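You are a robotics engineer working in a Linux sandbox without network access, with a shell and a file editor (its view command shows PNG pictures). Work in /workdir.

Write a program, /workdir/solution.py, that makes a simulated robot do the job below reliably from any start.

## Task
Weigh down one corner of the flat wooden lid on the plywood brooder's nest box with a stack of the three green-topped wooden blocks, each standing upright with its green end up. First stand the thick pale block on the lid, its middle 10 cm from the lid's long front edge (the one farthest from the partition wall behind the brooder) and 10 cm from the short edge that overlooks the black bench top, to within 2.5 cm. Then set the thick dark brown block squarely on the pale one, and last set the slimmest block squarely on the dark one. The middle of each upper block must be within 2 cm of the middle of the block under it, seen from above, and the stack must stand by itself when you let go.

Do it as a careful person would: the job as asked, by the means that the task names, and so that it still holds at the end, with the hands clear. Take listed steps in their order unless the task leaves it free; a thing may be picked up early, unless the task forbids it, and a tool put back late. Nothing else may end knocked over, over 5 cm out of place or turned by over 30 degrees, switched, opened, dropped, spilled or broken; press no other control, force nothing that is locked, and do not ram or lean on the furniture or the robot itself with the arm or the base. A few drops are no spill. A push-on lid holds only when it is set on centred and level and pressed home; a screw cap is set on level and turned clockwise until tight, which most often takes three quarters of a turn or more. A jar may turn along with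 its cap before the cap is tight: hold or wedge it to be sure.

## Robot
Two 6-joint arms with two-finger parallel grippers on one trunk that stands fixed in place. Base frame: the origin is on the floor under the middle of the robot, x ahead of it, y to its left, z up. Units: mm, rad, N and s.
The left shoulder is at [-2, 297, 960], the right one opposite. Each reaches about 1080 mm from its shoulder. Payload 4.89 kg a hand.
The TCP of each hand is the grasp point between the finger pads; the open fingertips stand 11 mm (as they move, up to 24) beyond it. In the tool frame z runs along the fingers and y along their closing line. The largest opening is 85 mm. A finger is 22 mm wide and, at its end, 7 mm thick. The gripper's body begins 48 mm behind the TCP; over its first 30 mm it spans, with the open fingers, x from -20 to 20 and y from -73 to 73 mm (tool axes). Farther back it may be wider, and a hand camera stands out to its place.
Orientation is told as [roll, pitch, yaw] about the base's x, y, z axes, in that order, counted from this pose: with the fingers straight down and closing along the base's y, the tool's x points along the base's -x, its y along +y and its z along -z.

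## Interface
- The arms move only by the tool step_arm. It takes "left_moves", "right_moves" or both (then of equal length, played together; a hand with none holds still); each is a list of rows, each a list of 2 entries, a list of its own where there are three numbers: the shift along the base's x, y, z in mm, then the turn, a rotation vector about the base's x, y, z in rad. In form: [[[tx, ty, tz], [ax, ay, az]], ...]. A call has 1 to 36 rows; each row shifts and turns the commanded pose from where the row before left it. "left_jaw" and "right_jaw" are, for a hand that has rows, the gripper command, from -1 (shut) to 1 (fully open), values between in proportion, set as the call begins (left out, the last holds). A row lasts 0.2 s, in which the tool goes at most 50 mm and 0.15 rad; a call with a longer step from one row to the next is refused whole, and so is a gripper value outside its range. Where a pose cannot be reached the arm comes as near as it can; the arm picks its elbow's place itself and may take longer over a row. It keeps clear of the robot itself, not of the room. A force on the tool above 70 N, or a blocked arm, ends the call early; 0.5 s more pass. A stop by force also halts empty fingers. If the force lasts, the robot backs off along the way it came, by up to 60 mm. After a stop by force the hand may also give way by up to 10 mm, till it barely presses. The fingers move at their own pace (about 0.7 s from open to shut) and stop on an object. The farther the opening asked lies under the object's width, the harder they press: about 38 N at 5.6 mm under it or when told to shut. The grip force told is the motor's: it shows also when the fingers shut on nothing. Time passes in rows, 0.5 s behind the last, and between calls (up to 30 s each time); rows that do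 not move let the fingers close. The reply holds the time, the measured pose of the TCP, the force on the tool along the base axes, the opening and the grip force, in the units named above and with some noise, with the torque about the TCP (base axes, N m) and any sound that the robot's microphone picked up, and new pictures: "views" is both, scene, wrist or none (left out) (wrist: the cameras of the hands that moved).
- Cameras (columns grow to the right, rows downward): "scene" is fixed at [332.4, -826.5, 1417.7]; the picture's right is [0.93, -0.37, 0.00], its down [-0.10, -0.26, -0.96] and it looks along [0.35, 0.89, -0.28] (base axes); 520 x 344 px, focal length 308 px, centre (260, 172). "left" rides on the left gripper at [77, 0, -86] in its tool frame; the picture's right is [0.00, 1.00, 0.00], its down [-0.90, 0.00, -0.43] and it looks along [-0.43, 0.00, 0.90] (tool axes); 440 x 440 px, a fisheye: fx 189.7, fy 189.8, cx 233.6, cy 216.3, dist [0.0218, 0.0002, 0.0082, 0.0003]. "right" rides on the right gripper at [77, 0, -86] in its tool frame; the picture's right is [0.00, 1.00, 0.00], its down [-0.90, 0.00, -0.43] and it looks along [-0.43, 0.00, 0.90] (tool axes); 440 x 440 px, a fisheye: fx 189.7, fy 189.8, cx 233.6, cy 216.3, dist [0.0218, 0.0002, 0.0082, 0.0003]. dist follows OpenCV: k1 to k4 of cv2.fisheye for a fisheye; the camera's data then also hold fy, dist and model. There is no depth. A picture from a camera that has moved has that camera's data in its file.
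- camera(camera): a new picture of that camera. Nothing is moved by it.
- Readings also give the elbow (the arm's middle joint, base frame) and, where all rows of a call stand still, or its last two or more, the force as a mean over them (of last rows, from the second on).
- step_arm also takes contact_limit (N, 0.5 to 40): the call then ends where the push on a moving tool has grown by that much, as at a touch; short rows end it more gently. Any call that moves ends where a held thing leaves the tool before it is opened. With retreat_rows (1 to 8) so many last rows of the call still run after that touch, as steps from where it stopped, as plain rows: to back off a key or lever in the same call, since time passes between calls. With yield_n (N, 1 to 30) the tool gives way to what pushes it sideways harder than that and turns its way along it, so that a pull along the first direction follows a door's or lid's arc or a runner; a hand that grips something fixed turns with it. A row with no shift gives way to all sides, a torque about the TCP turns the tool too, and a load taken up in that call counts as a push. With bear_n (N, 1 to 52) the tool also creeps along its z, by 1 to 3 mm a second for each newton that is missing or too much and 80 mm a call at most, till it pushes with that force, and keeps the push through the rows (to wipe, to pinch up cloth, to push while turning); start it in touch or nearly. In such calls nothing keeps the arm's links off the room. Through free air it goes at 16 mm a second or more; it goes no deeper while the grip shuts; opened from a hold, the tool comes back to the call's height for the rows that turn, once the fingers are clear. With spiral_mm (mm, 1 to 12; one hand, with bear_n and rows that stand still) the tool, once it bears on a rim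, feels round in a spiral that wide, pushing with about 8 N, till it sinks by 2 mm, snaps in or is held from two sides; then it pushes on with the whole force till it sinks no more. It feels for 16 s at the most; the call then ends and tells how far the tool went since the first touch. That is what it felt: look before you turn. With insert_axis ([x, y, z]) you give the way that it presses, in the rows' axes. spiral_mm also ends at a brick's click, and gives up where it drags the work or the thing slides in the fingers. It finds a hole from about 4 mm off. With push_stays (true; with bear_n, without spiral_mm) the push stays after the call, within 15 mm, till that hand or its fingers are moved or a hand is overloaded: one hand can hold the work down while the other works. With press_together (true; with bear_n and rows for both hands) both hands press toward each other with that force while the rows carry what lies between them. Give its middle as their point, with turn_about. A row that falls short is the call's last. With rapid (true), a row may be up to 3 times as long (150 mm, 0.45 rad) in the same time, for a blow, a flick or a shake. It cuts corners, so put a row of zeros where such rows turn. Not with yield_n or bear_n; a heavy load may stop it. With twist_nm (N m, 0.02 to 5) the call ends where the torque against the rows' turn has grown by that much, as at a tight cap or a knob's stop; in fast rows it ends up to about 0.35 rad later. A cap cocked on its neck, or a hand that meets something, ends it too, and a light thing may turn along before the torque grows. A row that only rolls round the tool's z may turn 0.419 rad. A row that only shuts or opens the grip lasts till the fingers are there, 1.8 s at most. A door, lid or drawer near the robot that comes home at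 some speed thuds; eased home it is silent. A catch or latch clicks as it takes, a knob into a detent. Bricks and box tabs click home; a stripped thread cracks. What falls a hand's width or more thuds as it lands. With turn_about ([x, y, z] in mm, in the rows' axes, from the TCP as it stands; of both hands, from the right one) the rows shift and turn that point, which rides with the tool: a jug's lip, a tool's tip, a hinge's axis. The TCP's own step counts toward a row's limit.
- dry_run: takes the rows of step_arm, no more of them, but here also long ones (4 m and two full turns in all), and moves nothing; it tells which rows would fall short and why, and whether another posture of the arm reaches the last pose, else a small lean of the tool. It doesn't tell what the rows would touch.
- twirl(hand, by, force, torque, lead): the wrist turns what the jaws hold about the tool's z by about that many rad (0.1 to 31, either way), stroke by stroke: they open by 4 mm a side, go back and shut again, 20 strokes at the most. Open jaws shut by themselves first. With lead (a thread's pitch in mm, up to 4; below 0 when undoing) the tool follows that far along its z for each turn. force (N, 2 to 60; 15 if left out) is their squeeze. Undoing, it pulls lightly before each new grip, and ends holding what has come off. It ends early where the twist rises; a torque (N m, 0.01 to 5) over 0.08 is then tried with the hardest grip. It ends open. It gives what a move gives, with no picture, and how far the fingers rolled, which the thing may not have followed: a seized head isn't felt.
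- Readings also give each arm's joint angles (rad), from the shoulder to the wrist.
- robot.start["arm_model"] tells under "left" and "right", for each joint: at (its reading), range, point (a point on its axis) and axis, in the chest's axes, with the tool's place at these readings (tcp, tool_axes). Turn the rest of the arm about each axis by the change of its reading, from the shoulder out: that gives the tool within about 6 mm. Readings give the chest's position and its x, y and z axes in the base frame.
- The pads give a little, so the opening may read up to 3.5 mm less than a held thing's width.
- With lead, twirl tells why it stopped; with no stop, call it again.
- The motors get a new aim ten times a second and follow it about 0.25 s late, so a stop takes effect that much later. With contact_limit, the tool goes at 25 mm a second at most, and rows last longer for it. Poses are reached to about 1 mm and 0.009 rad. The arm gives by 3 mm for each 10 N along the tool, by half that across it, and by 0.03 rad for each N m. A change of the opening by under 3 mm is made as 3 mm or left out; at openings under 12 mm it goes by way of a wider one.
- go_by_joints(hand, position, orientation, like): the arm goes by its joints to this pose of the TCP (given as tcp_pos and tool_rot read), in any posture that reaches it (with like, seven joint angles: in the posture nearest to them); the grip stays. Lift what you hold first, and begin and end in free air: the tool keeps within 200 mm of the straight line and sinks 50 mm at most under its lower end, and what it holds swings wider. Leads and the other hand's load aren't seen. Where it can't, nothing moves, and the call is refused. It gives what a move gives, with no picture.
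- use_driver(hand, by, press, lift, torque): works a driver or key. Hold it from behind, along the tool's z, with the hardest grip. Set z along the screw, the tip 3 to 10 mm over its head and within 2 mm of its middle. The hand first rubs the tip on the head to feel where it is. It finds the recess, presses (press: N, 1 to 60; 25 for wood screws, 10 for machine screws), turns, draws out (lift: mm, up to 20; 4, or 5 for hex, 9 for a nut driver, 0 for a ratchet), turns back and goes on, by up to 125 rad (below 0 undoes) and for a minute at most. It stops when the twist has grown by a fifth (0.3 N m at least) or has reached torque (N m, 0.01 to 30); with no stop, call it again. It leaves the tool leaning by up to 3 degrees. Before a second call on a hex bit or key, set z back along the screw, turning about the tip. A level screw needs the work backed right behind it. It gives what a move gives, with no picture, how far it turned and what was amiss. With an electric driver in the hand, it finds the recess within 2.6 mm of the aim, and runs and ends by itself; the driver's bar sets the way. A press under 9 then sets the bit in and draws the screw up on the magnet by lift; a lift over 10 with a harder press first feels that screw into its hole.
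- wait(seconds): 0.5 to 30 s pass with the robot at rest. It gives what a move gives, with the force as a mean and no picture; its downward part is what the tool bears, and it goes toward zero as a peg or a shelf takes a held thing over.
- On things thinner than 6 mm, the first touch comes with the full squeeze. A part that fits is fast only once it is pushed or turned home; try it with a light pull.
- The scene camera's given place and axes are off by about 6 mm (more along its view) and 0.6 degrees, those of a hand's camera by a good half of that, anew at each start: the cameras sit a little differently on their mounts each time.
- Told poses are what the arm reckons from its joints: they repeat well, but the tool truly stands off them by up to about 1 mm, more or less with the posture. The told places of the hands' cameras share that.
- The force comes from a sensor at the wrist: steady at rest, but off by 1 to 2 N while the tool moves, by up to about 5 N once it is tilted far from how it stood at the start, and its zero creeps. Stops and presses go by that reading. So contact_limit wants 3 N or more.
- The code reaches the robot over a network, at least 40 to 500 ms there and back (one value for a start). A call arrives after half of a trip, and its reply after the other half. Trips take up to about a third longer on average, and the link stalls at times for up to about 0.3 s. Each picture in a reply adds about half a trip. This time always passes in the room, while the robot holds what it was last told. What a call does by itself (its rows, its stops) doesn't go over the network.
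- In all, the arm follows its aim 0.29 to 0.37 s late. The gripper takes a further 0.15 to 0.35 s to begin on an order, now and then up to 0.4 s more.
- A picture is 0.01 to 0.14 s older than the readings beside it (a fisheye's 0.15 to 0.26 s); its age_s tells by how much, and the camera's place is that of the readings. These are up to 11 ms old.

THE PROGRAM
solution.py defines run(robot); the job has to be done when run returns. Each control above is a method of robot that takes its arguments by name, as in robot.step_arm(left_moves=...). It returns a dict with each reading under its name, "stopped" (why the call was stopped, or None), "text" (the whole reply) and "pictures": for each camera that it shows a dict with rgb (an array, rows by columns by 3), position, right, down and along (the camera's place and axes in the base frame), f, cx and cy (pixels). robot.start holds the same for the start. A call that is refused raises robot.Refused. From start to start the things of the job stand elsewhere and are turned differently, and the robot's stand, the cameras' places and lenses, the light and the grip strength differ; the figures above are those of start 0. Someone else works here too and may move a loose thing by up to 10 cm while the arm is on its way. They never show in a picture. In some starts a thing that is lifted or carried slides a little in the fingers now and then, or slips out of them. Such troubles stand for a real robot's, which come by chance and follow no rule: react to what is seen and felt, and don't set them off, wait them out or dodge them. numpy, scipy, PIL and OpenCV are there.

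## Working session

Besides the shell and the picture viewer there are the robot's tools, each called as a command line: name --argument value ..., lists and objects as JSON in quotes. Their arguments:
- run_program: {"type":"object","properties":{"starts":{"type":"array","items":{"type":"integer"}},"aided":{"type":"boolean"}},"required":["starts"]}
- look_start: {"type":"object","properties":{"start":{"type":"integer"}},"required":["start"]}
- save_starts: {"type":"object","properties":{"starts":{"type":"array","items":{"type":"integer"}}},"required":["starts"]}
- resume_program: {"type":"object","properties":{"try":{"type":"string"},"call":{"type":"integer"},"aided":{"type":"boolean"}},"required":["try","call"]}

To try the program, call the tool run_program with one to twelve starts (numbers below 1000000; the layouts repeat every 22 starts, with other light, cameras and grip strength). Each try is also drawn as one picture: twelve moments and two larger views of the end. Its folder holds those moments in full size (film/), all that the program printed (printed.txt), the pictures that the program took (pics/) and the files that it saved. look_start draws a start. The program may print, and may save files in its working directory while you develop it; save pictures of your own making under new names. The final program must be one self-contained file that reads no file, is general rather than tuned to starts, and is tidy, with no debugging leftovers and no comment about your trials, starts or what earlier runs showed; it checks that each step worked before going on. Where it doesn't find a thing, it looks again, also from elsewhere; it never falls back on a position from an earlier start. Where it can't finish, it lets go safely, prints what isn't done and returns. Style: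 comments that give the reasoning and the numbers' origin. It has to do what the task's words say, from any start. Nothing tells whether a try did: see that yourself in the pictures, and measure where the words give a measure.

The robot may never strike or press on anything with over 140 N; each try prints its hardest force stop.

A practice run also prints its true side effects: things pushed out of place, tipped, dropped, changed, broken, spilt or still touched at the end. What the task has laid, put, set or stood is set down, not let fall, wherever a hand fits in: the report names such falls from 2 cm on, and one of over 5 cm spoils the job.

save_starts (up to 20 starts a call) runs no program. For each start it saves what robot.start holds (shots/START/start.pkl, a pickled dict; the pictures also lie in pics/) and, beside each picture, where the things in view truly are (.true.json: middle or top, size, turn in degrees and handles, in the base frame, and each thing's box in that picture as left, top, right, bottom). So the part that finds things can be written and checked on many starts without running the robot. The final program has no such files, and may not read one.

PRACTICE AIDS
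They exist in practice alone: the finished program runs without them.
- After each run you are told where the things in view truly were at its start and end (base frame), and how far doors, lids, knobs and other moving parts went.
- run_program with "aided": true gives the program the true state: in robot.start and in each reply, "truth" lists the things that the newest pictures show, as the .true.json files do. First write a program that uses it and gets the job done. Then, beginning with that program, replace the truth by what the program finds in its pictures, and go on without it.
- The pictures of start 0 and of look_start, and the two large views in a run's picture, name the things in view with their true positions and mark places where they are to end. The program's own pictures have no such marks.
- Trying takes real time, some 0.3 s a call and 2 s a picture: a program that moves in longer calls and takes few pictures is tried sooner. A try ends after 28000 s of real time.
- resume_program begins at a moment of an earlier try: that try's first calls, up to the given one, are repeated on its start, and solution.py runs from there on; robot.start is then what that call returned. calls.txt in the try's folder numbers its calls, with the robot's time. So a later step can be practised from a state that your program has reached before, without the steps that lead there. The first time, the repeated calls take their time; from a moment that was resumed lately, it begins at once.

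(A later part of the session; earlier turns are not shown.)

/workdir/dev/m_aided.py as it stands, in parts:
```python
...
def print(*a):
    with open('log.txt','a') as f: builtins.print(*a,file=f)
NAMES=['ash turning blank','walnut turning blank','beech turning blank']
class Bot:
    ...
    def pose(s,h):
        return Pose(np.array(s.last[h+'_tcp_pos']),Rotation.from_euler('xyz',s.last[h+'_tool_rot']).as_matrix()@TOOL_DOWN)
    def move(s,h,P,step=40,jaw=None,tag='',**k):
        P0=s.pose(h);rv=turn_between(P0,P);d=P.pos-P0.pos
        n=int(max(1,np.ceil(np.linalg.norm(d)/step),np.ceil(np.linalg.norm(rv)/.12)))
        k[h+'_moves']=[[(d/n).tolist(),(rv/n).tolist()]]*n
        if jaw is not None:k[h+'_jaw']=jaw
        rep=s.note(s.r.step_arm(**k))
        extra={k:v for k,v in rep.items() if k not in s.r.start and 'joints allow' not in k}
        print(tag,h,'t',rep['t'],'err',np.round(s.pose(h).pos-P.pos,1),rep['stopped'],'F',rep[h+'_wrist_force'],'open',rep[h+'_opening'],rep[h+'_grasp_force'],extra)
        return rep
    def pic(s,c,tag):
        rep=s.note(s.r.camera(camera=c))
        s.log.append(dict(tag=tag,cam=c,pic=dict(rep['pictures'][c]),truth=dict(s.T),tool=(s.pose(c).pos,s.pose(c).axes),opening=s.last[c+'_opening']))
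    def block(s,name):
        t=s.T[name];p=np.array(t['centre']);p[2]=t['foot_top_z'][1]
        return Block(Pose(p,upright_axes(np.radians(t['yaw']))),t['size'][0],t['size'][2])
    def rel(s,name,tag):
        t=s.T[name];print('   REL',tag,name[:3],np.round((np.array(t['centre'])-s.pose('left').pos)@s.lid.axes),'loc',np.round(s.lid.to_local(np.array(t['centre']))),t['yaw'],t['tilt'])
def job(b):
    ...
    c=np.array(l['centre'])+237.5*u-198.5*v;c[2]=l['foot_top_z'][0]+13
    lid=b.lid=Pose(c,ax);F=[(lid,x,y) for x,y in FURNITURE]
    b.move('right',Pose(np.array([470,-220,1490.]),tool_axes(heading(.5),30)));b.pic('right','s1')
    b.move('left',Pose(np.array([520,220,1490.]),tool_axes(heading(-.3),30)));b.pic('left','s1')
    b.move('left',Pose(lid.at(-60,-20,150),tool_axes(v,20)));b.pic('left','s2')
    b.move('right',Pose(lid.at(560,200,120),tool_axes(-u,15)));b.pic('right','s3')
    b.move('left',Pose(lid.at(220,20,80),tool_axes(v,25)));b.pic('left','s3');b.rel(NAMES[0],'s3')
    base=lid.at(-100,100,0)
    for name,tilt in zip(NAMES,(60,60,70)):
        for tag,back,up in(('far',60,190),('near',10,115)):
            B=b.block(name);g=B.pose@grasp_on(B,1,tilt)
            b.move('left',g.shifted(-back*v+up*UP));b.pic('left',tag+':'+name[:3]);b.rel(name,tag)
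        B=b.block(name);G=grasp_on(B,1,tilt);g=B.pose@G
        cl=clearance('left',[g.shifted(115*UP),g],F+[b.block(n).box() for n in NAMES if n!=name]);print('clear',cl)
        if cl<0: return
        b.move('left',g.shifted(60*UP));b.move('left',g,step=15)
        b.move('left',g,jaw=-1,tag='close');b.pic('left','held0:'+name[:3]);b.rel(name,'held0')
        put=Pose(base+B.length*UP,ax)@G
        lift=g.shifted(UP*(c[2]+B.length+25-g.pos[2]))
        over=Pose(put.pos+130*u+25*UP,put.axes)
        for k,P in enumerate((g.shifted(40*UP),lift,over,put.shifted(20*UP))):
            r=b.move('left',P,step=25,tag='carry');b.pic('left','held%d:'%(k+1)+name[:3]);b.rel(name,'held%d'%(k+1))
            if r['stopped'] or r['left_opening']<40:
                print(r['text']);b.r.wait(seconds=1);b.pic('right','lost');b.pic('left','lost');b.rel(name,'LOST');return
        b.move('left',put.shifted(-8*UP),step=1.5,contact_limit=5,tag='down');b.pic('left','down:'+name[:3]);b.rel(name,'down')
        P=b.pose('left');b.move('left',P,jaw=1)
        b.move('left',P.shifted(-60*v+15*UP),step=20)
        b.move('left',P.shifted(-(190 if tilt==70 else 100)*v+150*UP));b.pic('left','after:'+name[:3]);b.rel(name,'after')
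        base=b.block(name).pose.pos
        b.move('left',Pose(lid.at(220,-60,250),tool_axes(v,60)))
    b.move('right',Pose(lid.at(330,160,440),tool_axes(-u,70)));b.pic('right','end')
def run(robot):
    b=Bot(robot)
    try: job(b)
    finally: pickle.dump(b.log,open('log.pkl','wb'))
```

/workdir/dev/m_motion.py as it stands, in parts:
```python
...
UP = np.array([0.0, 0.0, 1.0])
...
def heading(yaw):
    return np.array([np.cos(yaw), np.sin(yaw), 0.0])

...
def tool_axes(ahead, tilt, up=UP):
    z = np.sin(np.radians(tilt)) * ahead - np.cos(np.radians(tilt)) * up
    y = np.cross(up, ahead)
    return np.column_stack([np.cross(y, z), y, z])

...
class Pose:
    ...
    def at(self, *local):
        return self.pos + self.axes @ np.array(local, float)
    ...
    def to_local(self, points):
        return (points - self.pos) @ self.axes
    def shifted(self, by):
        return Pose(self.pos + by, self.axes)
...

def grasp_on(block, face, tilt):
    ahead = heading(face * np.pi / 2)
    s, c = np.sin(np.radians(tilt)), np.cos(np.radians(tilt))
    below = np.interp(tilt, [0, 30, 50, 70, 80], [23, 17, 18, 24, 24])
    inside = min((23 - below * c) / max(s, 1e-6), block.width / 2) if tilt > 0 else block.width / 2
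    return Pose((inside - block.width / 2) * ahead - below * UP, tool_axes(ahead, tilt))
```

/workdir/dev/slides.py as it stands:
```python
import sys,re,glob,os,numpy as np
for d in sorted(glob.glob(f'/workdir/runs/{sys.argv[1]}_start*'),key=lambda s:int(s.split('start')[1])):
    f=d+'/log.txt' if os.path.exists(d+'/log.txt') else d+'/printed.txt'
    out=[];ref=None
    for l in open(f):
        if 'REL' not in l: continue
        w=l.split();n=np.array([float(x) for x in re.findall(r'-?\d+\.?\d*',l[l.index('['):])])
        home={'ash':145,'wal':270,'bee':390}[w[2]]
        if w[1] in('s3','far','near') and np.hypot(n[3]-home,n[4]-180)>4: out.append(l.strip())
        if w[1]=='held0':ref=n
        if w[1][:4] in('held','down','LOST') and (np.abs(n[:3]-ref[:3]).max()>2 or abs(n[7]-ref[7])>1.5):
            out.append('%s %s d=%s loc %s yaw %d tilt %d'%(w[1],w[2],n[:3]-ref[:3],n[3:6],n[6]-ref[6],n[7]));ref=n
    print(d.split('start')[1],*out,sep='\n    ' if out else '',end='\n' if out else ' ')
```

View /workdir/v/m1.png

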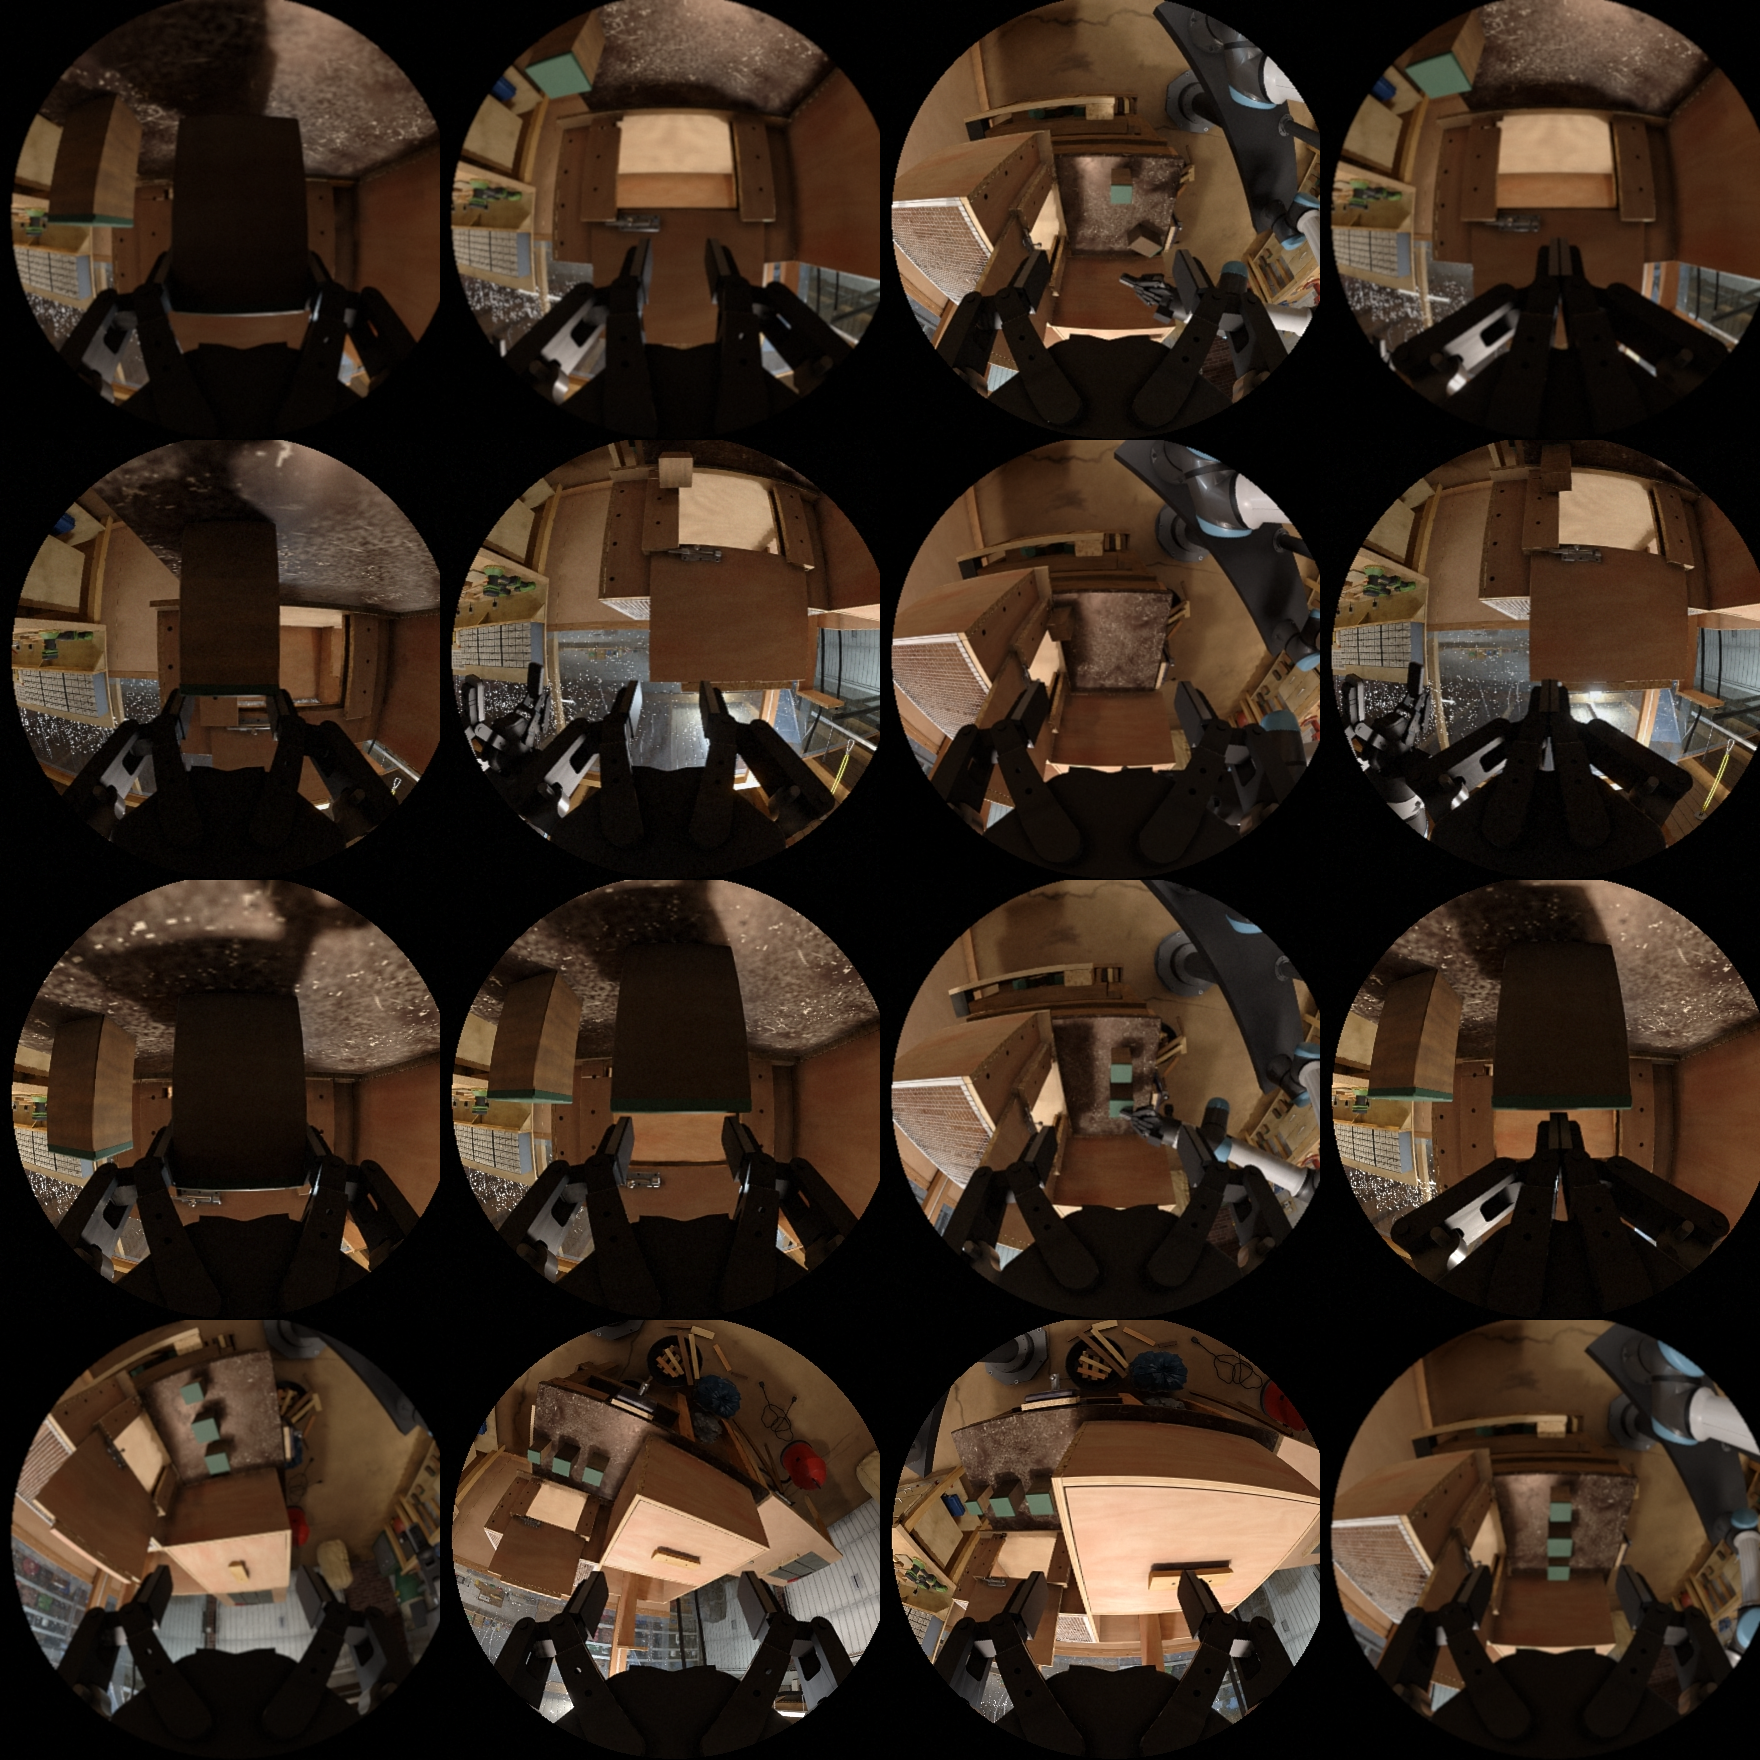

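```bash
cd /workdir; python3 - <<'E'
s=open('/workdir/dev/m_aided.py').read()
s=s.replace("        k[h+'_moves']=[[(d/n).tolist(),(rv/n).tolist()]]*n\n","""        w=np.ones(n)
        if tag=='carry':
            n=min(36,n+4);w=np.minimum(np.minimum(np.arange(1,n+1),np.arange(n,0,-1)),5.)
        w=w/w.sum()
        k[h+'_moves']=[[(d*x).tolist(),(rv*x).tolist()] for x in w]
""")
s=s.replace("for name,tilt in zip(NAMES,(60,60,70)):\n","todo=list(zip(NAMES,(68,68,68)))\n    for _ in range(7):\n        if not todo:break\n        name,tilt=todo[0];lost=False\n")
s=s.replace("step=25,tag='carry'","step=14,tag='carry'")
s=s.replace("b.rel(name,'LOST');return\n","b.rel(name,'LOST');lost=True;break\n        if lost:\n            if b.T[name]['tilt']>10:return\n            b.move('left',b.pose('left').shifted(50*UP),jaw=1);continue\n        todo.pop(0)\n")
s=s.replace("(190 if tilt==70 else 100)","(210 if name[0]=='b' else 100)")
open('/workdir/dev/m_aided.py','w').write(s)
E
cat dev/m_motion.py dev/m_aided.py > solution.py
```

```text
(no output)
```

run_program --starts '[1,6,14,16,18,20,22]' --aided true

```text
start 1: the program ran to its end; ended at 139 s after 81 calls; force stops 0; side effects: none; picture: runs/006_start1/film.png
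truly, at the start (base frame, mm): ash turning blank middle [685.0, 154.0, 937.0], turned -128.0 degrees; nest box lid middle [935.0, 444.0, 1211.0], turned -128.0 degrees; walnut turning blank middle [608.0, 56.0, 939.0], turned -128.0 degrees; beech turning blank middle [533.0, -38.0, 935.0], turned -128.0 degrees; brooder door middle [786.0, -77.0, 1242.0], slid to 199.4 (shut 0.0, open 250.0)
truly, at the end (base frame, mm): ash turning blank middle [771.0, 398.0, 1256.0], turned -128.0 degrees; nest box lid middle [935.0, 444.0, 1211.0], turned -128.0 degrees; walnut turning blank middle [767.0, 401.0, 1362.0], turned -128.0 degrees; beech turning blank middle [767.0, 400.0, 1466.0], turned -128.0 degrees
truly, parts that move: brooder door slides from 0 (shut) to 250 (open) mm: 199.4 at the start, 199.4 to 199.4 on the way, 199.4 at the end; brooder door bolt slides from 0 (shut) to 22 (open) mm: 0 at the start, 0 to 0 on the way, 0 at the end; vice jaw slides from 0 (shut) to 100 (open) mm: 96 at the start, 96 to 96 on the way, 96 at the end; vice handle turns from 0 (shut) to 4500 (open) degrees: 4320 at the start, 4320 to 4320 on the way, 4320 at the end

start 6: the program ran to its end; ended at 139 s after 81 calls; force stops 0; side effects: none; picture: runs/006_start6/film.png
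truly, at the start (base frame, mm): ash turning blank middle [672.0, -36.0, 925.0], turned -135.0 degrees; nest box lid middle [954.0, 222.0, 1199.0], turned -135.0 degrees; walnut turning blank middle [583.0, -124.0, 927.0], turned -135.0 degrees; beech turning blank middle [498.0, -209.0, 924.0], turned -135.0 degrees
truly, at the end (base frame, mm): ash turning blank middle [788.0, 195.0, 1244.0], turned -135.0 degrees; nest box lid middle [954.0, 222.0, 1199.0], turned -135.0 degrees; walnut turning blank middle [788.0, 196.0, 1350.0], turned -135.0 degrees; beech turning blank middle [787.0, 197.0, 1455.0], turned -135.0 degrees
truly, parts that move: brooder door slides from 0 (shut) to 250 (open) mm: 199.4 at the start, 199.4 to 199.4 on the way, 199.4 at the end; brooder door bolt slides from 0 (shut) to 22 (open) mm: 0 at the start, 0 to 0 on the way, 0 at the end; vice jaw slides from 0 (shut) to 100 (open) mm: 96 at the start, 96 to 96 on the way, 96 at the end; vice handle turns from 0 (shut) to 4500 (open) degrees: 4320 at the start, 4320 to 4320 on the way, 4320 at the end

start 14: the program ran to its end; ended at 121 s after 85 calls; force stops 0; side effects: beech turning blank tipped; beech turning blank was dropped, not set down; picture: runs/006_start14/film.png
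truly, at the start (base frame, mm): ash turning blank middle [703.0, -26.0, 938.0], turned -129.0 degrees; nest box lid middle [956.0, 261.0, 1213.0], turned -129.0 degrees; walnut turning blank middle [624.0, -123.0, 941.0], turned -129.0 degrees; beech turning blank middle [549.0, -217.0, 937.0], turned -129.0 degrees
truly, at the end (base frame, mm): ash turning blank middle [791.0, 215.0, 1258.0], turned -129.0 degrees; nest box lid middle [956.0, 261.0, 1213.0], turned -129.0 degrees; walnut turning blank middle [791.0, 215.0, 1364.0], turned -129.0 degrees; beech turning blank middle [712.0, -161.0, 914.0], turned 96.0 degrees; brooder door bolt middle [728.0, -316.0, 1123.0], slid to 0.0 (shut 0.0, open 22.0); brooder door middle [801.0, -258.0, 1244.0], slid to 199.4 (shut 0.0, open 250.0)
truly, parts that move: brooder door slides from 0 (shut) to 250 (open) mm: 199.4 at the start, 199.4 to 199.4 on the way, 199.4 at the end; brooder door bolt slides from 0 (shut) to 22 (open) mm: 0 at the start, 0 to 0 on the way, 0 at the end; vice jaw slides from 0 (shut) to 100 (open) mm: 96 at the start, 96 to 96 on the way, 96 at the end; vice handle turns from 0 (shut) to 4500 (open) degrees: 4320 at the start, 4320 to 4320 on the way, 4320 at the end

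start 16: the program ran to its end; ended at 46 s after 27 calls; force stops 0; side effects: ash turning blank tipped; ash turning blank on the floor; black bucket was pushed out of place; ash turning blank was dropped, not set down; picture: runs/006_start16/film.png
truly, at the start (base frame, mm): ash turning blank middle [708.0, -44.0, 935.0], turned -135.0 degrees; nest box lid middle [989.0, 216.0, 1209.0], turned -135.0 degrees; walnut turning blank middle [620.0, -133.0, 937.0], turned -135.0 degrees; beech turning blank middle [535.0, -218.0, 934.0], turned -135.0 degrees
truly, at the end (base frame, mm): nest box lid middle [989.0, 216.0, 1209.0], turned -135.0 degrees; walnut turning blank middle [620.0, -133.0, 937.0], turned -135.0 degrees; beech turning blank middle [535.0, -218.0, 934.0], turned -135.0 degrees; brooder door bolt middle [704.0, -336.0, 1119.0], slid to 0.0 (shut 0.0, open 22.0); brooder door middle [781.0, -285.0, 1241.0], slid to 199.4 (shut 0.0, open 250.0)
truly, parts that move: brooder door slides from 0 (shut) to 250 (open) mm: 199.4 at the start, 199.4 to 199.4 on the way, 199.4 at the end; brooder door bolt slides from 0 (shut) to 22 (open) mm: 0 at the start, 0 to 0 on the way, 0 at the end; vice jaw slides from 0 (shut) to 100 (open) mm: 96 at the start, 96 to 96 on the way, 96 at the end; vice handle turns from 0 (shut) to 4500 (open) degrees: 4320 at the start, 4320 to 4320 on the way, 4320 at the end

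start 18: the program ran to its end; ended at 129 s after 81 calls; force stops 0; side effects: none; picture: runs/006_start18/film.png
truly, at the start (base frame, mm): ash turning blank middle [736.0, 59.0, 928.0], turned -133.0 degrees; nest box lid middle [1007.0, 329.0, 1203.0], turned -133.0 degrees; walnut turning blank middle [651.0, -33.0, 931.0], turned -133.0 degrees; beech turning blank middle [570.0, -121.0, 927.0], turned -133.0 degrees
truly, at the end (base frame, mm): ash turning blank middle [842.0, 292.0, 1248.0], turned -132.0 degrees; nest box lid middle [1007.0, 329.0, 1203.0], turned -133.0 degrees; walnut turning blank middle [842.0, 291.0, 1353.0], turned -132.0 degrees; beech turning blank middle [843.0, 288.0, 1458.0], turned -133.0 degrees
truly, parts that move: brooder door slides from 0 (shut) to 250 (open) mm: 199.4 at the start, 199.4 to 199.4 on the way, 199.4 at the end; brooder door bolt slides from 0 (shut) to 22 (open) mm: 0 at the start, 0 to 0 on the way, 0 at the end; vice jaw slides from 0 (shut) to 100 (open) mm: 96 at the start, 96 to 96 on the way, 96 at the end; vice handle turns from 0 (shut) to 4500 (open) degrees: 4320 at the start, 4320 to 4320 on the way, 4320 at the end

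start 20: the program ran to its end; ended at 141 s after 97 calls; force stops 0; side effects: none; picture: runs/006_start20/film.png
truly, at the start (base frame, mm): ash turning blank middle [693.0, -87.0, 926.0], turned -140.0 degrees; nest box lid middle [998.0, 145.0, 1200.0], turned -140.0 degrees; walnut turning blank middle [597.0, -167.0, 928.0], turned -140.0 degrees; beech turning blank middle [505.0, -244.0, 925.0], turned -140.0 degrees
truly, at the end (base frame, mm): ash turning blank middle [829.0, 133.0, 1246.0], turned -140.0 degrees; nest box lid middle [998.0, 145.0, 1200.0], turned -140.0 degrees; walnut turning blank middle [827.0, 135.0, 1351.0], turned -140.0 degrees; beech turning blank middle [829.0, 133.0, 1456.0], turned -140.0 degrees
truly, parts that move: brooder door slides from 0 (shut) to 250 (open) mm: 199.4 at the start, 199.4 to 199.4 on the way, 199.4 at the end; brooder door bolt slides from 0 (shut) to 22 (open) mm: 0 at the start, 0 to 0 on the way, 0 at the end; vice jaw slides from 0 (shut) to 100 (open) mm: 96 at the start, 96 to 96 on the way, 96 at the end; vice handle turns from 0 (shut) to 4500 (open) degrees: 4320 at the start, 4320 to 4320 on the way, 4320 at the end

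start 22: the program ran to its end; ended at 166 s after 81 calls; force stops 0; side effects: none; picture: runs/006_start22/film.png
truly, at the start (base frame, mm): ash turning blank middle [675.0, -117.0, 923.0], turned -141.0 degrees; nest box lid middle [984.0, 110.0, 1197.0], turned -141.0 degrees; walnut turning blank middle [578.0, -195.0, 925.0], turned -141.0 degrees; beech turning blank middle [484.0, -270.0, 922.0], turned -141.0 degrees
truly, at the end (base frame, mm): ash turning blank middle [815.0, 101.0, 1242.0], turned -141.0 degrees; nest box lid middle [984.0, 110.0, 1197.0], turned -141.0 degrees; walnut turning blank middle [810.0, 107.0, 1348.0], turned -142.0 degrees; beech turning blank middle [810.0, 107.0, 1453.0], turned -141.0 degrees
truly, parts that move: brooder door slides from 0 (shut) to 250 (open) mm: 199.4 at the start, 199.4 to 199.4 on the way, 199.4 at the end; brooder door bolt slides from 0 (shut) to 22 (open) mm: 0 at the start, 0 to 0 on the way, 0 at the end; vice jaw slides from 0 (shut) to 100 (open) mm: 96 at the start, 96 to 96 on the way, 96 at the end; vice handle turns from 0 (shut) to 4500 (open) degrees: 4320 at the start, 4320 to 4320 on the way, 4320 at the end
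```

```bash
cd /workdir; python3 dev/slides.py 006; grep "held thing" runs/006_start*/log.txt | grep carry | sed 's/the commanded pose is now the measured one//' | cut -c1-220
```

```text
1
    held4 ash d=[-0. -1. -4.] loc [-100.   99.   68.] yaw 0 tilt 2
    held2 wal d=[ -2.  -1. -10.] loc [269. 179.  91.] yaw 0 tilt 2
6
    held4 wal d=[-1. -1. -3.] loc [-103.  100.  173.] yaw 1 tilt 1
14
    held1 ash d=[  1.  -5. -41.] loc [ 145.  174. -268.] yaw 1 tilt 0
    REL far ash [  -0.   81. -219.] loc [ 145.  174. -268.] -128.0 0
    REL near ash [  -1.   30. -144.] loc [ 145.  174. -268.] -128.0 0
    held2 wal d=[ 1. -1. -6.] loc [270. 179.  98.] yaw 0 tilt 1
    held2 bee d=[-145.   93. -225.] loc [ 244.  271. -292.] yaw 225 tilt 90
16
    held1 ash d=[  0.  -2. -27.] loc [ 144.  180. -256.] yaw 1 tilt 0
    held3 ash d=[ 354. -115. -330.] loc [ 384.  -17. -282.] yaw 81 tilt 93
    LOST ash d=[-237.   16. -882.] loc [ 1.47  2.   -1.  ] yaw 53 tilt -1
18
    held3 bee d=[ 1.  1. -6.] loc [ 33. 103. 279.] yaw 0 tilt 2
20
    held3 ash d=[ 0.  0. -4.] loc [ 30. 100.  73.] yaw 0 tilt 2
    held2 wal d=[ 0. -1. -6.] loc [270. 178.  97.] yaw 0 tilt 2
    held2 bee d=[   0.    1. -252.] loc [ 391.  181. -268.] yaw 1 tilt 1
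    held2 bee d=[ 0.  1. -7.] loc [389. 182.  93.] yaw 0 tilt 2
22
    held2 ash d=[ 1. -1. -7.] loc [145. 180.  94.] yaw 0 tilt 2
    held2 wal d=[ 0. -1. -7.] loc [270. 180.  96.] yaw 0 tilt 3
    held3 wal d=[ 0. -1. -6.] loc [ 30.  98. 170.] yaw 0 tilt 4
    held4 wal d=[ 0. -1. -3.] loc [-101.   97.  162.] yaw 0 tilt 4
runs/006_start14/log.txt:carry left t 22.9 err [-0.2  0.1  0.5] stopped in row 7 (left hand): the held thing left the tool;  F [-0.3, 0.4, 1.7] open 56.9 2.3 {'stopped in row 7 (left hand)': 'the held thing left the tool
runs/006_start14/log.txt:carry left t 119.0 err [  -0.3    0.3 -166.3] stopped in row 14 (left hand): the held thing left the tool;  F [0.1, -1.3, -0.2] open 27.6 2.1 {'heard': 'thud', 'stopped in row 14 (left hand)': 't
runs/006_start16/log.txt:carry left t 42.2 err [-0.2  0.4 -0.1] stopped in row 15 (left hand): the held thing left the tool;  F [-0.4, -1.5, 2.1] open 49.6 2.0 {'heard': 'thud', 'stopped in row 15 (left hand)': 'the held
runs/006_start20/log.txt:carry left t 96.3 err [   0.2   -0.5 -115.1] stopped in row 18 (left hand): the held thing left the tool;  F [-0.3, -1.7, 2.4] open 34.3 2.0 {'heard': 'thud', 'stopped in row 18 (left hand)': 'th
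```

```bash
cd /workdir; python3 - <<'E'
s=open('/workdir/dev/m_aided.py').read()
s=s.replace("(68,68,68)","(60,60,62)")
s+='''
def grasp_on(block, face, tilt):
    ahead = heading(face * np.pi / 2)
    return Pose((12 - block.width / 2) * ahead - 47 * UP, tool_axes(ahead, tilt))
'''
s=s.replace("('near',10,115)","('near',10,125)")
s=s.replace("    b.move('right',Pose(lid.at(330,160,440),tool_axes(-u,70)));b.pic('right','end')\n","""    b.move('right',Pose(lid.at(330,160,440),tool_axes(-u,70)));b.pic('right','end')
    for t in (55,65):
        b.move('left',Pose(lid.at(300,280,-245),tool_axes(v,t)))
        b.move('left',Pose(lid.at(300,280,-305),tool_axes(v,t)),step=2,contact_limit=4);print('TOUCH',t,lid.to_local(b.pose('left').pos)[2]+320)
    b.move('left',Pose(lid.at(300,280,-200),tool_axes(v,t)))
""")
open('/workdir/dev/m_aided.py','w').write(s)
E
cat dev/m_motion.py dev/m_aided.py > solution.py
```

```text
(no output)
```

run_program --starts '[1,6,8,12,14,16,18,20,22]' --aided true

```text
start 1: the program ran to its end; ended at 179 s after 102 calls; force stops 0; side effects: none; picture: runs/007_start1/film.png
truly, at the start (base frame, mm): ash turning blank middle [685.0, 154.0, 937.0], turned -128.0 degrees; nest box lid middle [935.0, 444.0, 1211.0], turned -128.0 degrees; walnut turning blank middle [608.0, 56.0, 939.0], turned -128.0 degrees; beech turning blank middle [533.0, -38.0, 935.0], turned -128.0 degrees; brooder door middle [786.0, -77.0, 1242.0], slid to 199.4 (shut 0.0, open 250.0)
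truly, at the end (base frame, mm): ash turning blank middle [772.0, 396.0, 1256.0], turned -129.0 degrees; nest box lid middle [935.0, 444.0, 1211.0], turned -128.0 degrees; walnut turning blank middle [767.0, 400.0, 1362.0], turned -128.0 degrees; beech turning blank middle [766.0, 401.0, 1466.0], turned -128.0 degrees; brooder door bolt middle [714.0, -136.0, 1121.0], slid to 0.0 (shut 0.0, open 22.0); brooder door middle [786.0, -77.0, 1242.0], slid to 199.4 (shut 0.0, open 250.0); vice jaw middle [555.0, 216.0, 826.0], slid to 96.0 (shut 0.0, open 100.0); vice handle middle [536.0, 230.0, 751.0], turned to 4320.0 degrees (shut 0.0, open 4500.0); wire mesh cover middle [945.0, -219.0, 1206.0], turned -128.0 degrees; plywood brooder middle [929.0, 116.0, 1203.0], turned -128.0 degrees
truly, parts that move: brooder door slides from 0 (shut) to 250 (open) mm: 199.4 at the start, 199.4 to 199.4 on the way, 199.4 at the end; brooder door bolt slides from 0 (shut) to 22 (open) mm: 0 at the start, 0 to 0 on the way, 0 at the end; vice jaw slides from 0 (shut) to 100 (open) mm: 96 at the start, 96 to 96 on the way, 96 at the end; vice handle turns from 0 (shut) to 4500 (open) degrees: 4320 at the start, 4320 to 4320 on the way, 4320 at the end

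start 6: the program ran to its end; ended at 156 s after 86 calls; force stops 0; side effects: none; picture: runs/007_start6/film.png
truly, at the start (base frame, mm): ash turning blank middle [672.0, -36.0, 925.0], turned -135.0 degrees; nest box lid middle [954.0, 222.0, 1199.0], turned -135.0 degrees; walnut turning blank middle [583.0, -124.0, 927.0], turned -135.0 degrees; beech turning blank middle [498.0, -209.0, 924.0], turned -135.0 degrees
truly, at the end (base frame, mm): ash turning blank middle [785.0, 196.0, 1244.0], turned -135.0 degrees; nest box lid middle [954.0, 222.0, 1199.0], turned -135.0 degrees; walnut turning blank middle [784.0, 198.0, 1350.0], turned -134.0 degrees; beech turning blank middle [784.0, 200.0, 1455.0], turned -135.0 degrees; brooder door bolt middle [666.0, -327.0, 1109.0], slid to 0.0 (shut 0.0, open 22.0); brooder door middle [744.0, -277.0, 1230.0], slid to 199.4 (shut 0.0, open 250.0); vice jaw middle [621.0, 112.0, 814.0], slid to 96.0 (shut 0.0, open 100.0); wire mesh cover middle [885.0, -438.0, 1195.0], turned -135.0 degrees; plywood brooder middle [909.0, -103.0, 1191.0], turned -135.0 degrees; vice handle middle [605.0, 129.0, 740.0], turned to 4320.0 degrees (shut 0.0, open 4500.0)
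truly, parts that move: brooder door slides from 0 (shut) to 250 (open) mm: 199.4 at the start, 199.4 to 199.4 on the way, 199.4 at the end; brooder door bolt slides from 0 (shut) to 22 (open) mm: 0 at the start, 0 to 0 on the way, 0 at the end; vice jaw slides from 0 (shut) to 100 (open) mm: 96 at the start, 96 to 96 on the way, 96 at the end; vice handle turns from 0 (shut) to 4500 (open) degrees: 4320 at the start, 4320 to 4320 on the way, 4320 at the end

start 8: the program ran to its end; ended at 188 s after 102 calls; force stops 0; side effects: none; picture: runs/007_start8/film.png
truly, at the start (base frame, mm): ash turning blank middle [727.0, -15.0, 929.0], turned -130.0 degrees; nest box lid middle [984.0, 268.0, 1203.0], turned -130.0 degrees; walnut turning blank middle [647.0, -112.0, 931.0], turned -130.0 degrees; beech turning blank middle [570.0, -204.0, 927.0], turned -130.0 degrees
truly, at the end (base frame, mm): ash turning blank middle [821.0, 224.0, 1248.0], turned -129.0 degrees; nest box lid middle [984.0, 268.0, 1203.0], turned -130.0 degrees; walnut turning blank middle [820.0, 224.0, 1354.0], turned -129.0 degrees; beech turning blank middle [819.0, 224.0, 1458.0], turned -130.0 degrees; brooder door bolt middle [748.0, -306.0, 1113.0], slid to 0.0 (shut 0.0, open 22.0); brooder door middle [821.0, -249.0, 1234.0], slid to 199.4 (shut 0.0, open 250.0); wire mesh cover middle [977.0, -395.0, 1198.0], turned -130.0 degrees; vice jaw middle [600.0, 139.0, 818.0], slid to 96.0 (shut 0.0, open 100.0); plywood brooder middle [970.0, -60.0, 1195.0], turned -130.0 degrees
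truly, parts that move: brooder door slides from 0 (shut) to 250 (open) mm: 199.4 at the start, 199.4 to 199.4 on the way, 199.4 at the end; brooder door bolt slides from 0 (shut) to 22 (open) mm: 0 at the start, 0 to 0 on the way, 0 at the end; vice jaw slides from 0 (shut) to 100 (open) mm: 96 at the start, 96 to 96 on the way, 96 at the end; vice handle turns from 0 (shut) to 4500 (open) degrees: 4320 at the start, 4320 to 4320 on the way, 4320 at the end

start 12: the program ran to its end; ended at 66 s after 48 calls; force stops 0; side effects: beech turning blank tipped; walnut turning blank tipped; beech turning blank on the floor; picture: runs/007_start12/film.png
truly, at the start (base frame, mm): ash turning blank middle [710.0, -148.0, 936.0], turned -138.0 degrees; nest box lid middle [1004.0, 98.0, 1210.0], turned -138.0 degrees; walnut turning blank middle [618.0, -232.0, 938.0], turned -138.0 degrees; beech turning blank middle [529.0, -313.0, 934.0], turned -138.0 degrees
truly, at the end (base frame, mm): ash turning blank middle [835.0, 78.0, 1255.0], turned -137.0 degrees; nest box lid middle [1004.0, 98.0, 1210.0], turned -138.0 degrees; walnut turning blank middle [550.0, -324.0, 919.0], turned 137.0 degrees; beech turning blank middle [520.0, -705.0, 31.0], turned 35.0 degrees; brooder door bolt middle [692.0, -439.0, 1120.0], slid to 0.0 (shut 0.0, open 22.0); brooder door middle [772.0, -392.0, 1241.0], slid to 199.4 (shut 0.0, open 250.0); vice jaw middle [560.0, 73.0, 825.0], slid to 96.0 (shut 0.0, open 100.0)
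truly, parts that move: brooder door slides from 0 (shut) to 250 (open) mm: 199.4 at the start, 199.4 to 199.4 on the way, 199.4 at the end; brooder door bolt slides from 0 (shut) to 22 (open) mm: 0 at the start, 0 to 0 on the way, 0 at the end; vice jaw slides from 0 (shut) to 100 (open) mm: 96 at the start, 96 to 96 on the way, 96 at the end; vice handle turns from 0 (shut) to 4500 (open) degrees: 4320 at the start, 4320 to 4320 on the way, 4320 at the end

start 14: the program ran to its end; ended at 152 s after 86 calls; force stops 0; side effects: none; picture: runs/007_start14/film.png
truly, at the start (base frame, mm): ash turning blank middle [703.0, -26.0, 938.0], turned -129.0 degrees; nest box lid middle [956.0, 261.0, 1213.0], turned -129.0 degrees; walnut turning blank middle [624.0, -123.0, 941.0], turned -129.0 degrees; beech turning blank middle [549.0, -217.0, 937.0], turned -129.0 degrees
truly, at the end (base frame, mm): ash turning blank middle [793.0, 215.0, 1258.0], turned -129.0 degrees; nest box lid middle [956.0, 261.0, 1213.0], turned -129.0 degrees; walnut turning blank middle [784.0, 220.0, 1364.0], turned -127.0 degrees; beech turning blank middle [783.0, 220.0, 1468.0], turned -129.0 degrees; brooder door bolt middle [728.0, -316.0, 1123.0], slid to 0.0 (shut 0.0, open 22.0); brooder door middle [801.0, -258.0, 1244.0], slid to 199.4 (shut 0.0, open 250.0); wire mesh cover middle [958.0, -403.0, 1208.0], turned -129.0 degrees; plywood brooder middle [946.0, -68.0, 1205.0], turned -129.0 degrees; vice jaw middle [558.0, 140.0, 828.0], slid to 96.0 (shut 0.0, open 100.0)
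truly, parts that move: brooder door slides from 0 (shut) to 250 (open) mm: 199.4 at the start, 199.4 to 199.4 on the way, 199.4 at the end; brooder door bolt slides from 0 (shut) to 22 (open) mm: 0 at the start, 0 to 0 on the way, 0 at the end; vice jaw slides from 0 (shut) to 100 (open) mm: 96 at the start, 96 to 96 on the way, 96 at the end; vice handle turns from 0 (shut) to 4500 (open) degrees: 4320 at the start, 4320 to 4320 on the way, 4320 at the end

start 16: the program ran to its end; ended at 175 s after 86 calls; force stops 0; side effects: none; picture: runs/007_start16/film.png
truly, at the start (base frame, mm): ash turning blank middle [708.0, -44.0, 935.0], turned -135.0 degrees; nest box lid middle [989.0, 216.0, 1209.0], turned -135.0 degrees; walnut turning blank middle [620.0, -133.0, 937.0], turned -135.0 degrees; beech turning blank middle [535.0, -218.0, 934.0], turned -135.0 degrees
truly, at the end (base frame, mm): ash turning blank middle [821.0, 189.0, 1255.0], turned -134.0 degrees; nest box lid middle [989.0, 216.0, 1209.0], turned -135.0 degrees; walnut turning blank middle [819.0, 192.0, 1360.0], turned -134.0 degrees; beech turning blank middle [819.0, 192.0, 1465.0], turned -134.0 degrees; brooder door bolt middle [704.0, -336.0, 1119.0], slid to 0.0 (shut 0.0, open 22.0); brooder door middle [781.0, -285.0, 1241.0], slid to 199.4 (shut 0.0, open 250.0); wire mesh cover middle [923.0, -445.0, 1205.0], turned -135.0 degrees; plywood brooder middle [946.0, -110.0, 1201.0], turned -135.0 degrees; vice jaw middle [574.0, 142.0, 824.0], slid to 96.0 (shut 0.0, open 100.0)
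truly, parts that move: brooder door slides from 0 (shut) to 250 (open) mm: 199.4 at the start, 199.4 to 199.4 on the way, 199.4 at the end; brooder door bolt slides from 0 (shut) to 22 (open) mm: 0 at the start, 0 to 0 on the way, 0 at the end; vice jaw slides from 0 (shut) to 100 (open) mm: 96 at the start, 96 to 96 on the way, 96 at the end; vice handle turns from 0 (shut) to 4500 (open) degrees: 4320 at the start, 4320 to 4320 on the way, 4320 at the end

start 18: the program ran to its end; ended at 142 s after 86 calls; force stops 0; side effects: none; picture: runs/007_start18/film.png
truly, at the start (base frame, mm): ash turning blank middle [736.0, 59.0, 928.0], turned -133.0 degrees; nest box lid middle [1007.0, 329.0, 1203.0], turned -133.0 degrees; walnut turning blank middle [651.0, -33.0, 931.0], turned -133.0 degrees; beech turning blank middle [570.0, -121.0, 927.0], turned -133.0 degrees
truly, at the end (base frame, mm): ash turning blank middle [839.0, 294.0, 1248.0], turned -133.0 degrees; nest box lid middle [1007.0, 329.0, 1203.0], turned -133.0 degrees; walnut turning blank middle [829.0, 303.0, 1353.0], turned -132.0 degrees; beech turning blank middle [828.0, 303.0, 1458.0], turned -132.0 degrees; brooder door bolt middle [742.0, -233.0, 1113.0], slid to 0.0 (shut 0.0, open 22.0); brooder door middle [818.0, -179.0, 1234.0], slid to 199.4 (shut 0.0, open 250.0); vice jaw middle [620.0, 141.0, 818.0], slid to 96.0 (shut 0.0, open 100.0); vice handle middle [603.0, 156.0, 743.0], turned to 4320.0 degrees (shut 0.0, open 4500.0); wire mesh cover middle [966.0, -334.0, 1198.0], turned -133.0 degrees; plywood brooder middle [976.0, 1.0, 1195.0], turned -133.0 degrees
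truly, parts that move: brooder door slides from 0 (shut) to 250 (open) mm: 199.4 at the start, 199.4 to 199.4 on the way, 199.4 at the end; brooder door bolt slides from 0 (shut) to 22 (open) mm: 0 at the start, 0 to 0 on the way, 0 at the end; vice jaw slides from 0 (shut) to 100 (open) mm: 96 at the start, 96 to 96 on the way, 96 at the end; vice handle turns from 0 (shut) to 4500 (open) degrees: 4320 at the start, 4320 to 4320 on the way, 4320 at the end

start 20: the program ran to its end; ended at 145 s after 86 calls; force stops 0; side effects: none; picture: runs/007_start20/film.png
truly, at the start (base frame, mm): ash turning blank middle [693.0, -87.0, 926.0], turned -140.0 degrees; nest box lid middle [998.0, 145.0, 1200.0], turned -140.0 degrees; walnut turning blank middle [597.0, -167.0, 928.0], turned -140.0 degrees; beech turning blank middle [505.0, -244.0, 925.0], turned -140.0 degrees
truly, at the end (base frame, mm): ash turning blank middle [883.0, 178.0, 1246.0], turned -140.0 degrees; nest box lid middle [998.0, 145.0, 1200.0], turned -140.0 degrees; walnut turning blank middle [819.0, 144.0, 1248.0], turned -140.0 degrees; beech turning blank middle [819.0, 143.0, 1352.0], turned -140.0 degrees; brooder door bolt middle [662.0, -377.0, 1110.0], slid to 0.0 (shut 0.0, open 22.0); brooder door middle [744.0, -333.0, 1232.0], slid to 199.4 (shut 0.0, open 250.0); vice jaw middle [606.0, 78.0, 815.0], slid to 96.0 (shut 0.0, open 100.0); wire mesh cover middle [870.0, -506.0, 1196.0], turned -140.0 degrees; plywood brooder middle [924.0, -175.0, 1192.0], turned -140.0 degrees
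truly, parts that move: brooder door slides from 0 (shut) to 250 (open) mm: 199.4 at the start, 199.4 to 199.4 on the way, 199.4 at the end; brooder door bolt slides from 0 (shut) to 22 (open) mm: 0 at the start, 0 to 0 on the way, 0 at the end; vice jaw slides from 0 (shut) to 100 (open) mm: 96 at the start, 96 to 96 on the way, 96 at the end; vice handle turns from 0 (shut) to 4500 (open) degrees: 4320 at the start, 4320 to 4320 on the way, 4320 at the end

start 22: the program ran to its end; ended at 187 s after 86 calls; force stops 0; side effects: walnut turning blank tipped; picture: runs/007_start22/film.png
truly, at the start (base frame, mm): ash turning blank middle [675.0, -117.0, 923.0], turned -141.0 degrees; nest box lid middle [984.0, 110.0, 1197.0], turned -141.0 degrees; walnut turning blank middle [578.0, -195.0, 925.0], turned -141.0 degrees; beech turning blank middle [484.0, -270.0, 922.0], turned -141.0 degrees
truly, at the end (base frame, mm): ash turning blank middle [813.0, 99.0, 1242.0], turned -140.0 degrees; nest box lid middle [984.0, 110.0, 1197.0], turned -141.0 degrees; walnut turning blank middle [959.0, 223.0, 1226.0], turned 135.0 degrees; beech turning blank middle [811.0, 66.0, 1345.0], turned -141.0 degrees; brooder door bolt middle [638.0, -406.0, 1107.0], slid to 0.0 (shut 0.0, open 22.0); brooder door middle [722.0, -364.0, 1228.0], slid to 199.4 (shut 0.0, open 250.0); wire mesh cover middle [844.0, -539.0, 1193.0], turned -141.0 degrees; plywood brooder middle [905.0, -209.0, 1189.0], turned -141.0 degrees
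truly, parts that move: brooder door slides from 0 (shut) to 250 (open) mm: 199.4 at the start, 199.4 to 199.4 on the way, 199.4 at the end; brooder door bolt slides from 0 (shut) to 22 (open) mm: 0 at the start, 0 to 0 on the way, 0 at the end; vice jaw slides from 0 (shut) to 100 (open) mm: 96 at the start, 96 to 96 on the way, 96 at the end; vice handle turns from 0 (shut) to 4500 (open) degrees: 4320 at the start, 4320 to 4320 on the way, 4320 at the end
```

```bash
cd /workdir; python3 dev/slides.py 007; grep "held thing" runs/007_start*/log.txt | grep carry | sed 's/the commanded pose is now the measured one//' | cut -c1-200; grep -h -E "TOUCH" runs/007_start*/log.txt | tr '\n' ' '; grep  reach runs/007_start*/log.txt | cut -c1-100
```

```text
1
    held2 wal d=[ 0.  1. -4.] loc [270. 180. 122.] yaw 0 tilt 2
    held3 wal d=[ 1. -1. -5.] loc [ 30. 100. 174.] yaw 0 tilt 5
    held2 bee d=[   0.    0. -333.] loc [ 390.  179. -269.] yaw 2 tilt 0
6
    held2 ash d=[ 0.  1. -2.] loc [144. 181. 120.] yaw 0 tilt 2
    held4 ash d=[ 0. -1. -3.] loc [-100.  100.   67.] yaw 1 tilt 5
    held2 wal d=[ 0. -1. -2.] loc [269. 179. 124.] yaw 0 tilt 2
    held2 bee d=[ 1. -1. -7.] loc [390. 179. 117.] yaw 0 tilt 0
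    held3 bee d=[ 0.  0. -8.] loc [ 29.  94. 271.] yaw 0 tilt 0
8
    held2 bee d=[  0.   5. -95.] loc [ 391.  185. -269.] yaw 2 tilt 0
    REL far bee [  -0.   76. -194.] loc [ 391.  185. -269.] -128.0 0
    REL near bee [  -1.   24. -129.] loc [ 391.  185. -269.] -128.0 0
12
    held2 ash d=[-1. -1. -2.] loc [145. 180. 120.] yaw 1 tilt 3
    held2 wal d=[ 113.   21. -154.] loc [ 382.  201. -284.] yaw 275 tilt 90
14
    held2 wal d=[ 1. -1. -3.] loc [270. 178. 123.] yaw 0 tilt 2
    held3 wal d=[ 0.  0. -8.] loc [ 30. 100. 171.] yaw 0 tilt 8
16
    held2 ash d=[ 0. -1. -4.] loc [144. 182. 118.] yaw 0 tilt 4
    held4 wal d=[ 0. -1. -2.] loc [-100.   96.  175.] yaw 1 tilt 2
    held2 bee d=[ 0. -1. -5.] loc [390. 179. 118.] yaw 0 tilt 0
    held3 bee d=[  0.   0. -10.] loc [ 30.  94. 270.] yaw 0 tilt 0
18
    held1 ash d=[  0.  -1. -17.] loc [ 145.  180. -246.] yaw 0 tilt 0
    held2 ash d=[ 0. -1. -4.] loc [144. 180. 100.] yaw 0 tilt 3
    held3 ash d=[ 0.  0. -4.] loc [31. 97. 52.] yaw 1 tilt 0
    held1 wal d=[ 0.  0. -5.] loc [ 270.  180. -232.] yaw 0 tilt 4
    held3 wal d=[-0.  0. -6.] loc [ 32.  98. 172.] yaw 1 tilt 9
    held3 bee d=[ 0.  0. -4.] loc [ 32.  86. 282.] yaw 0 tilt 0
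20
    held1 wal d=[ -0.  -3. -36.] loc [ 270.  176. -263.] yaw 0 tilt 0
    held2 wal d=[ 0. -1. -5.] loc [270. 176.  84.] yaw 0 tilt 1
    held3 wal d=[ 0.  0. -5.] loc [ 29.  96. 135.] yaw 0 tilt 4
    held3 bee d=[ 1.  0. -4.] loc [ 29.  82. 179.] yaw 0 tilt 1
    held4 bee d=[ -1.   1. -10.] loc [-100.   84.  165.] yaw 0 tilt 2
22
    held2 ash d=[-1.  0. -4.] loc [145. 181. 120.] yaw 0 tilt 4
    held2 wal d=[ 0.  0. -2.] loc [269. 181. 123.] yaw 0 tilt 2
    held1 bee d=[  1.  -1. -41.] loc [ 390.  178. -269.] yaw 0 tilt 0
runs/007_start1/log.txt:carry left t 110.3 err [  0.3  -0.1 -59.5] stopped in row 24 (left hand): the held thing left the tool;  F [2.5, -1.8, 0.5] open 9.6 1.4 {'heard': 'thud', 'stopped in row 24 (l
runs/007_start12/log.txt:carry left t 63.8 err [   0.7    0.3 -256.4] stopped in row 10 (left hand): the held thing left the tool;  F [-0.7, -1.0, -1.4] open 28.8 1.7 {'heard': 'thud', 'stopped in row
runs/007_start8/log.txt:carry left t 116.7 err [ 4.000e-01 -2.000e-01 -2.958e+02] stopped in row 7 (left hand): the held thing left the tool;  F [-2.2, -1.9, 1.0] open 0.0 12.6 {'stopped in row 7 (lef
TOUCH 55 23.399999999999977 TOUCH 65 44.0 TOUCH 55 22.700000000000045 TOUCH 65 70.0 TOUCH 55 22.700000000000045 TOUCH 65 59.5 TOUCH 55 23.399999999999977 TOUCH 65 43.0 TOUCH 55 22.899999999999977 TOUCH 65 69.0 TOUCH 55 22.100000000000023 TOUCH 65 60.799999999999955 TOUCH 55 21.899999999999977 TOUCH 65 43.39999999999998 TOUCH 55 22.299999999999955 TOUCH 65 62.0 runs/007_start1/log.txt: left t 155.4 err [ 12.4 -11.9 -16.2] None F [2.7, -2.3, 1.3] open 85.2 0.1 
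```

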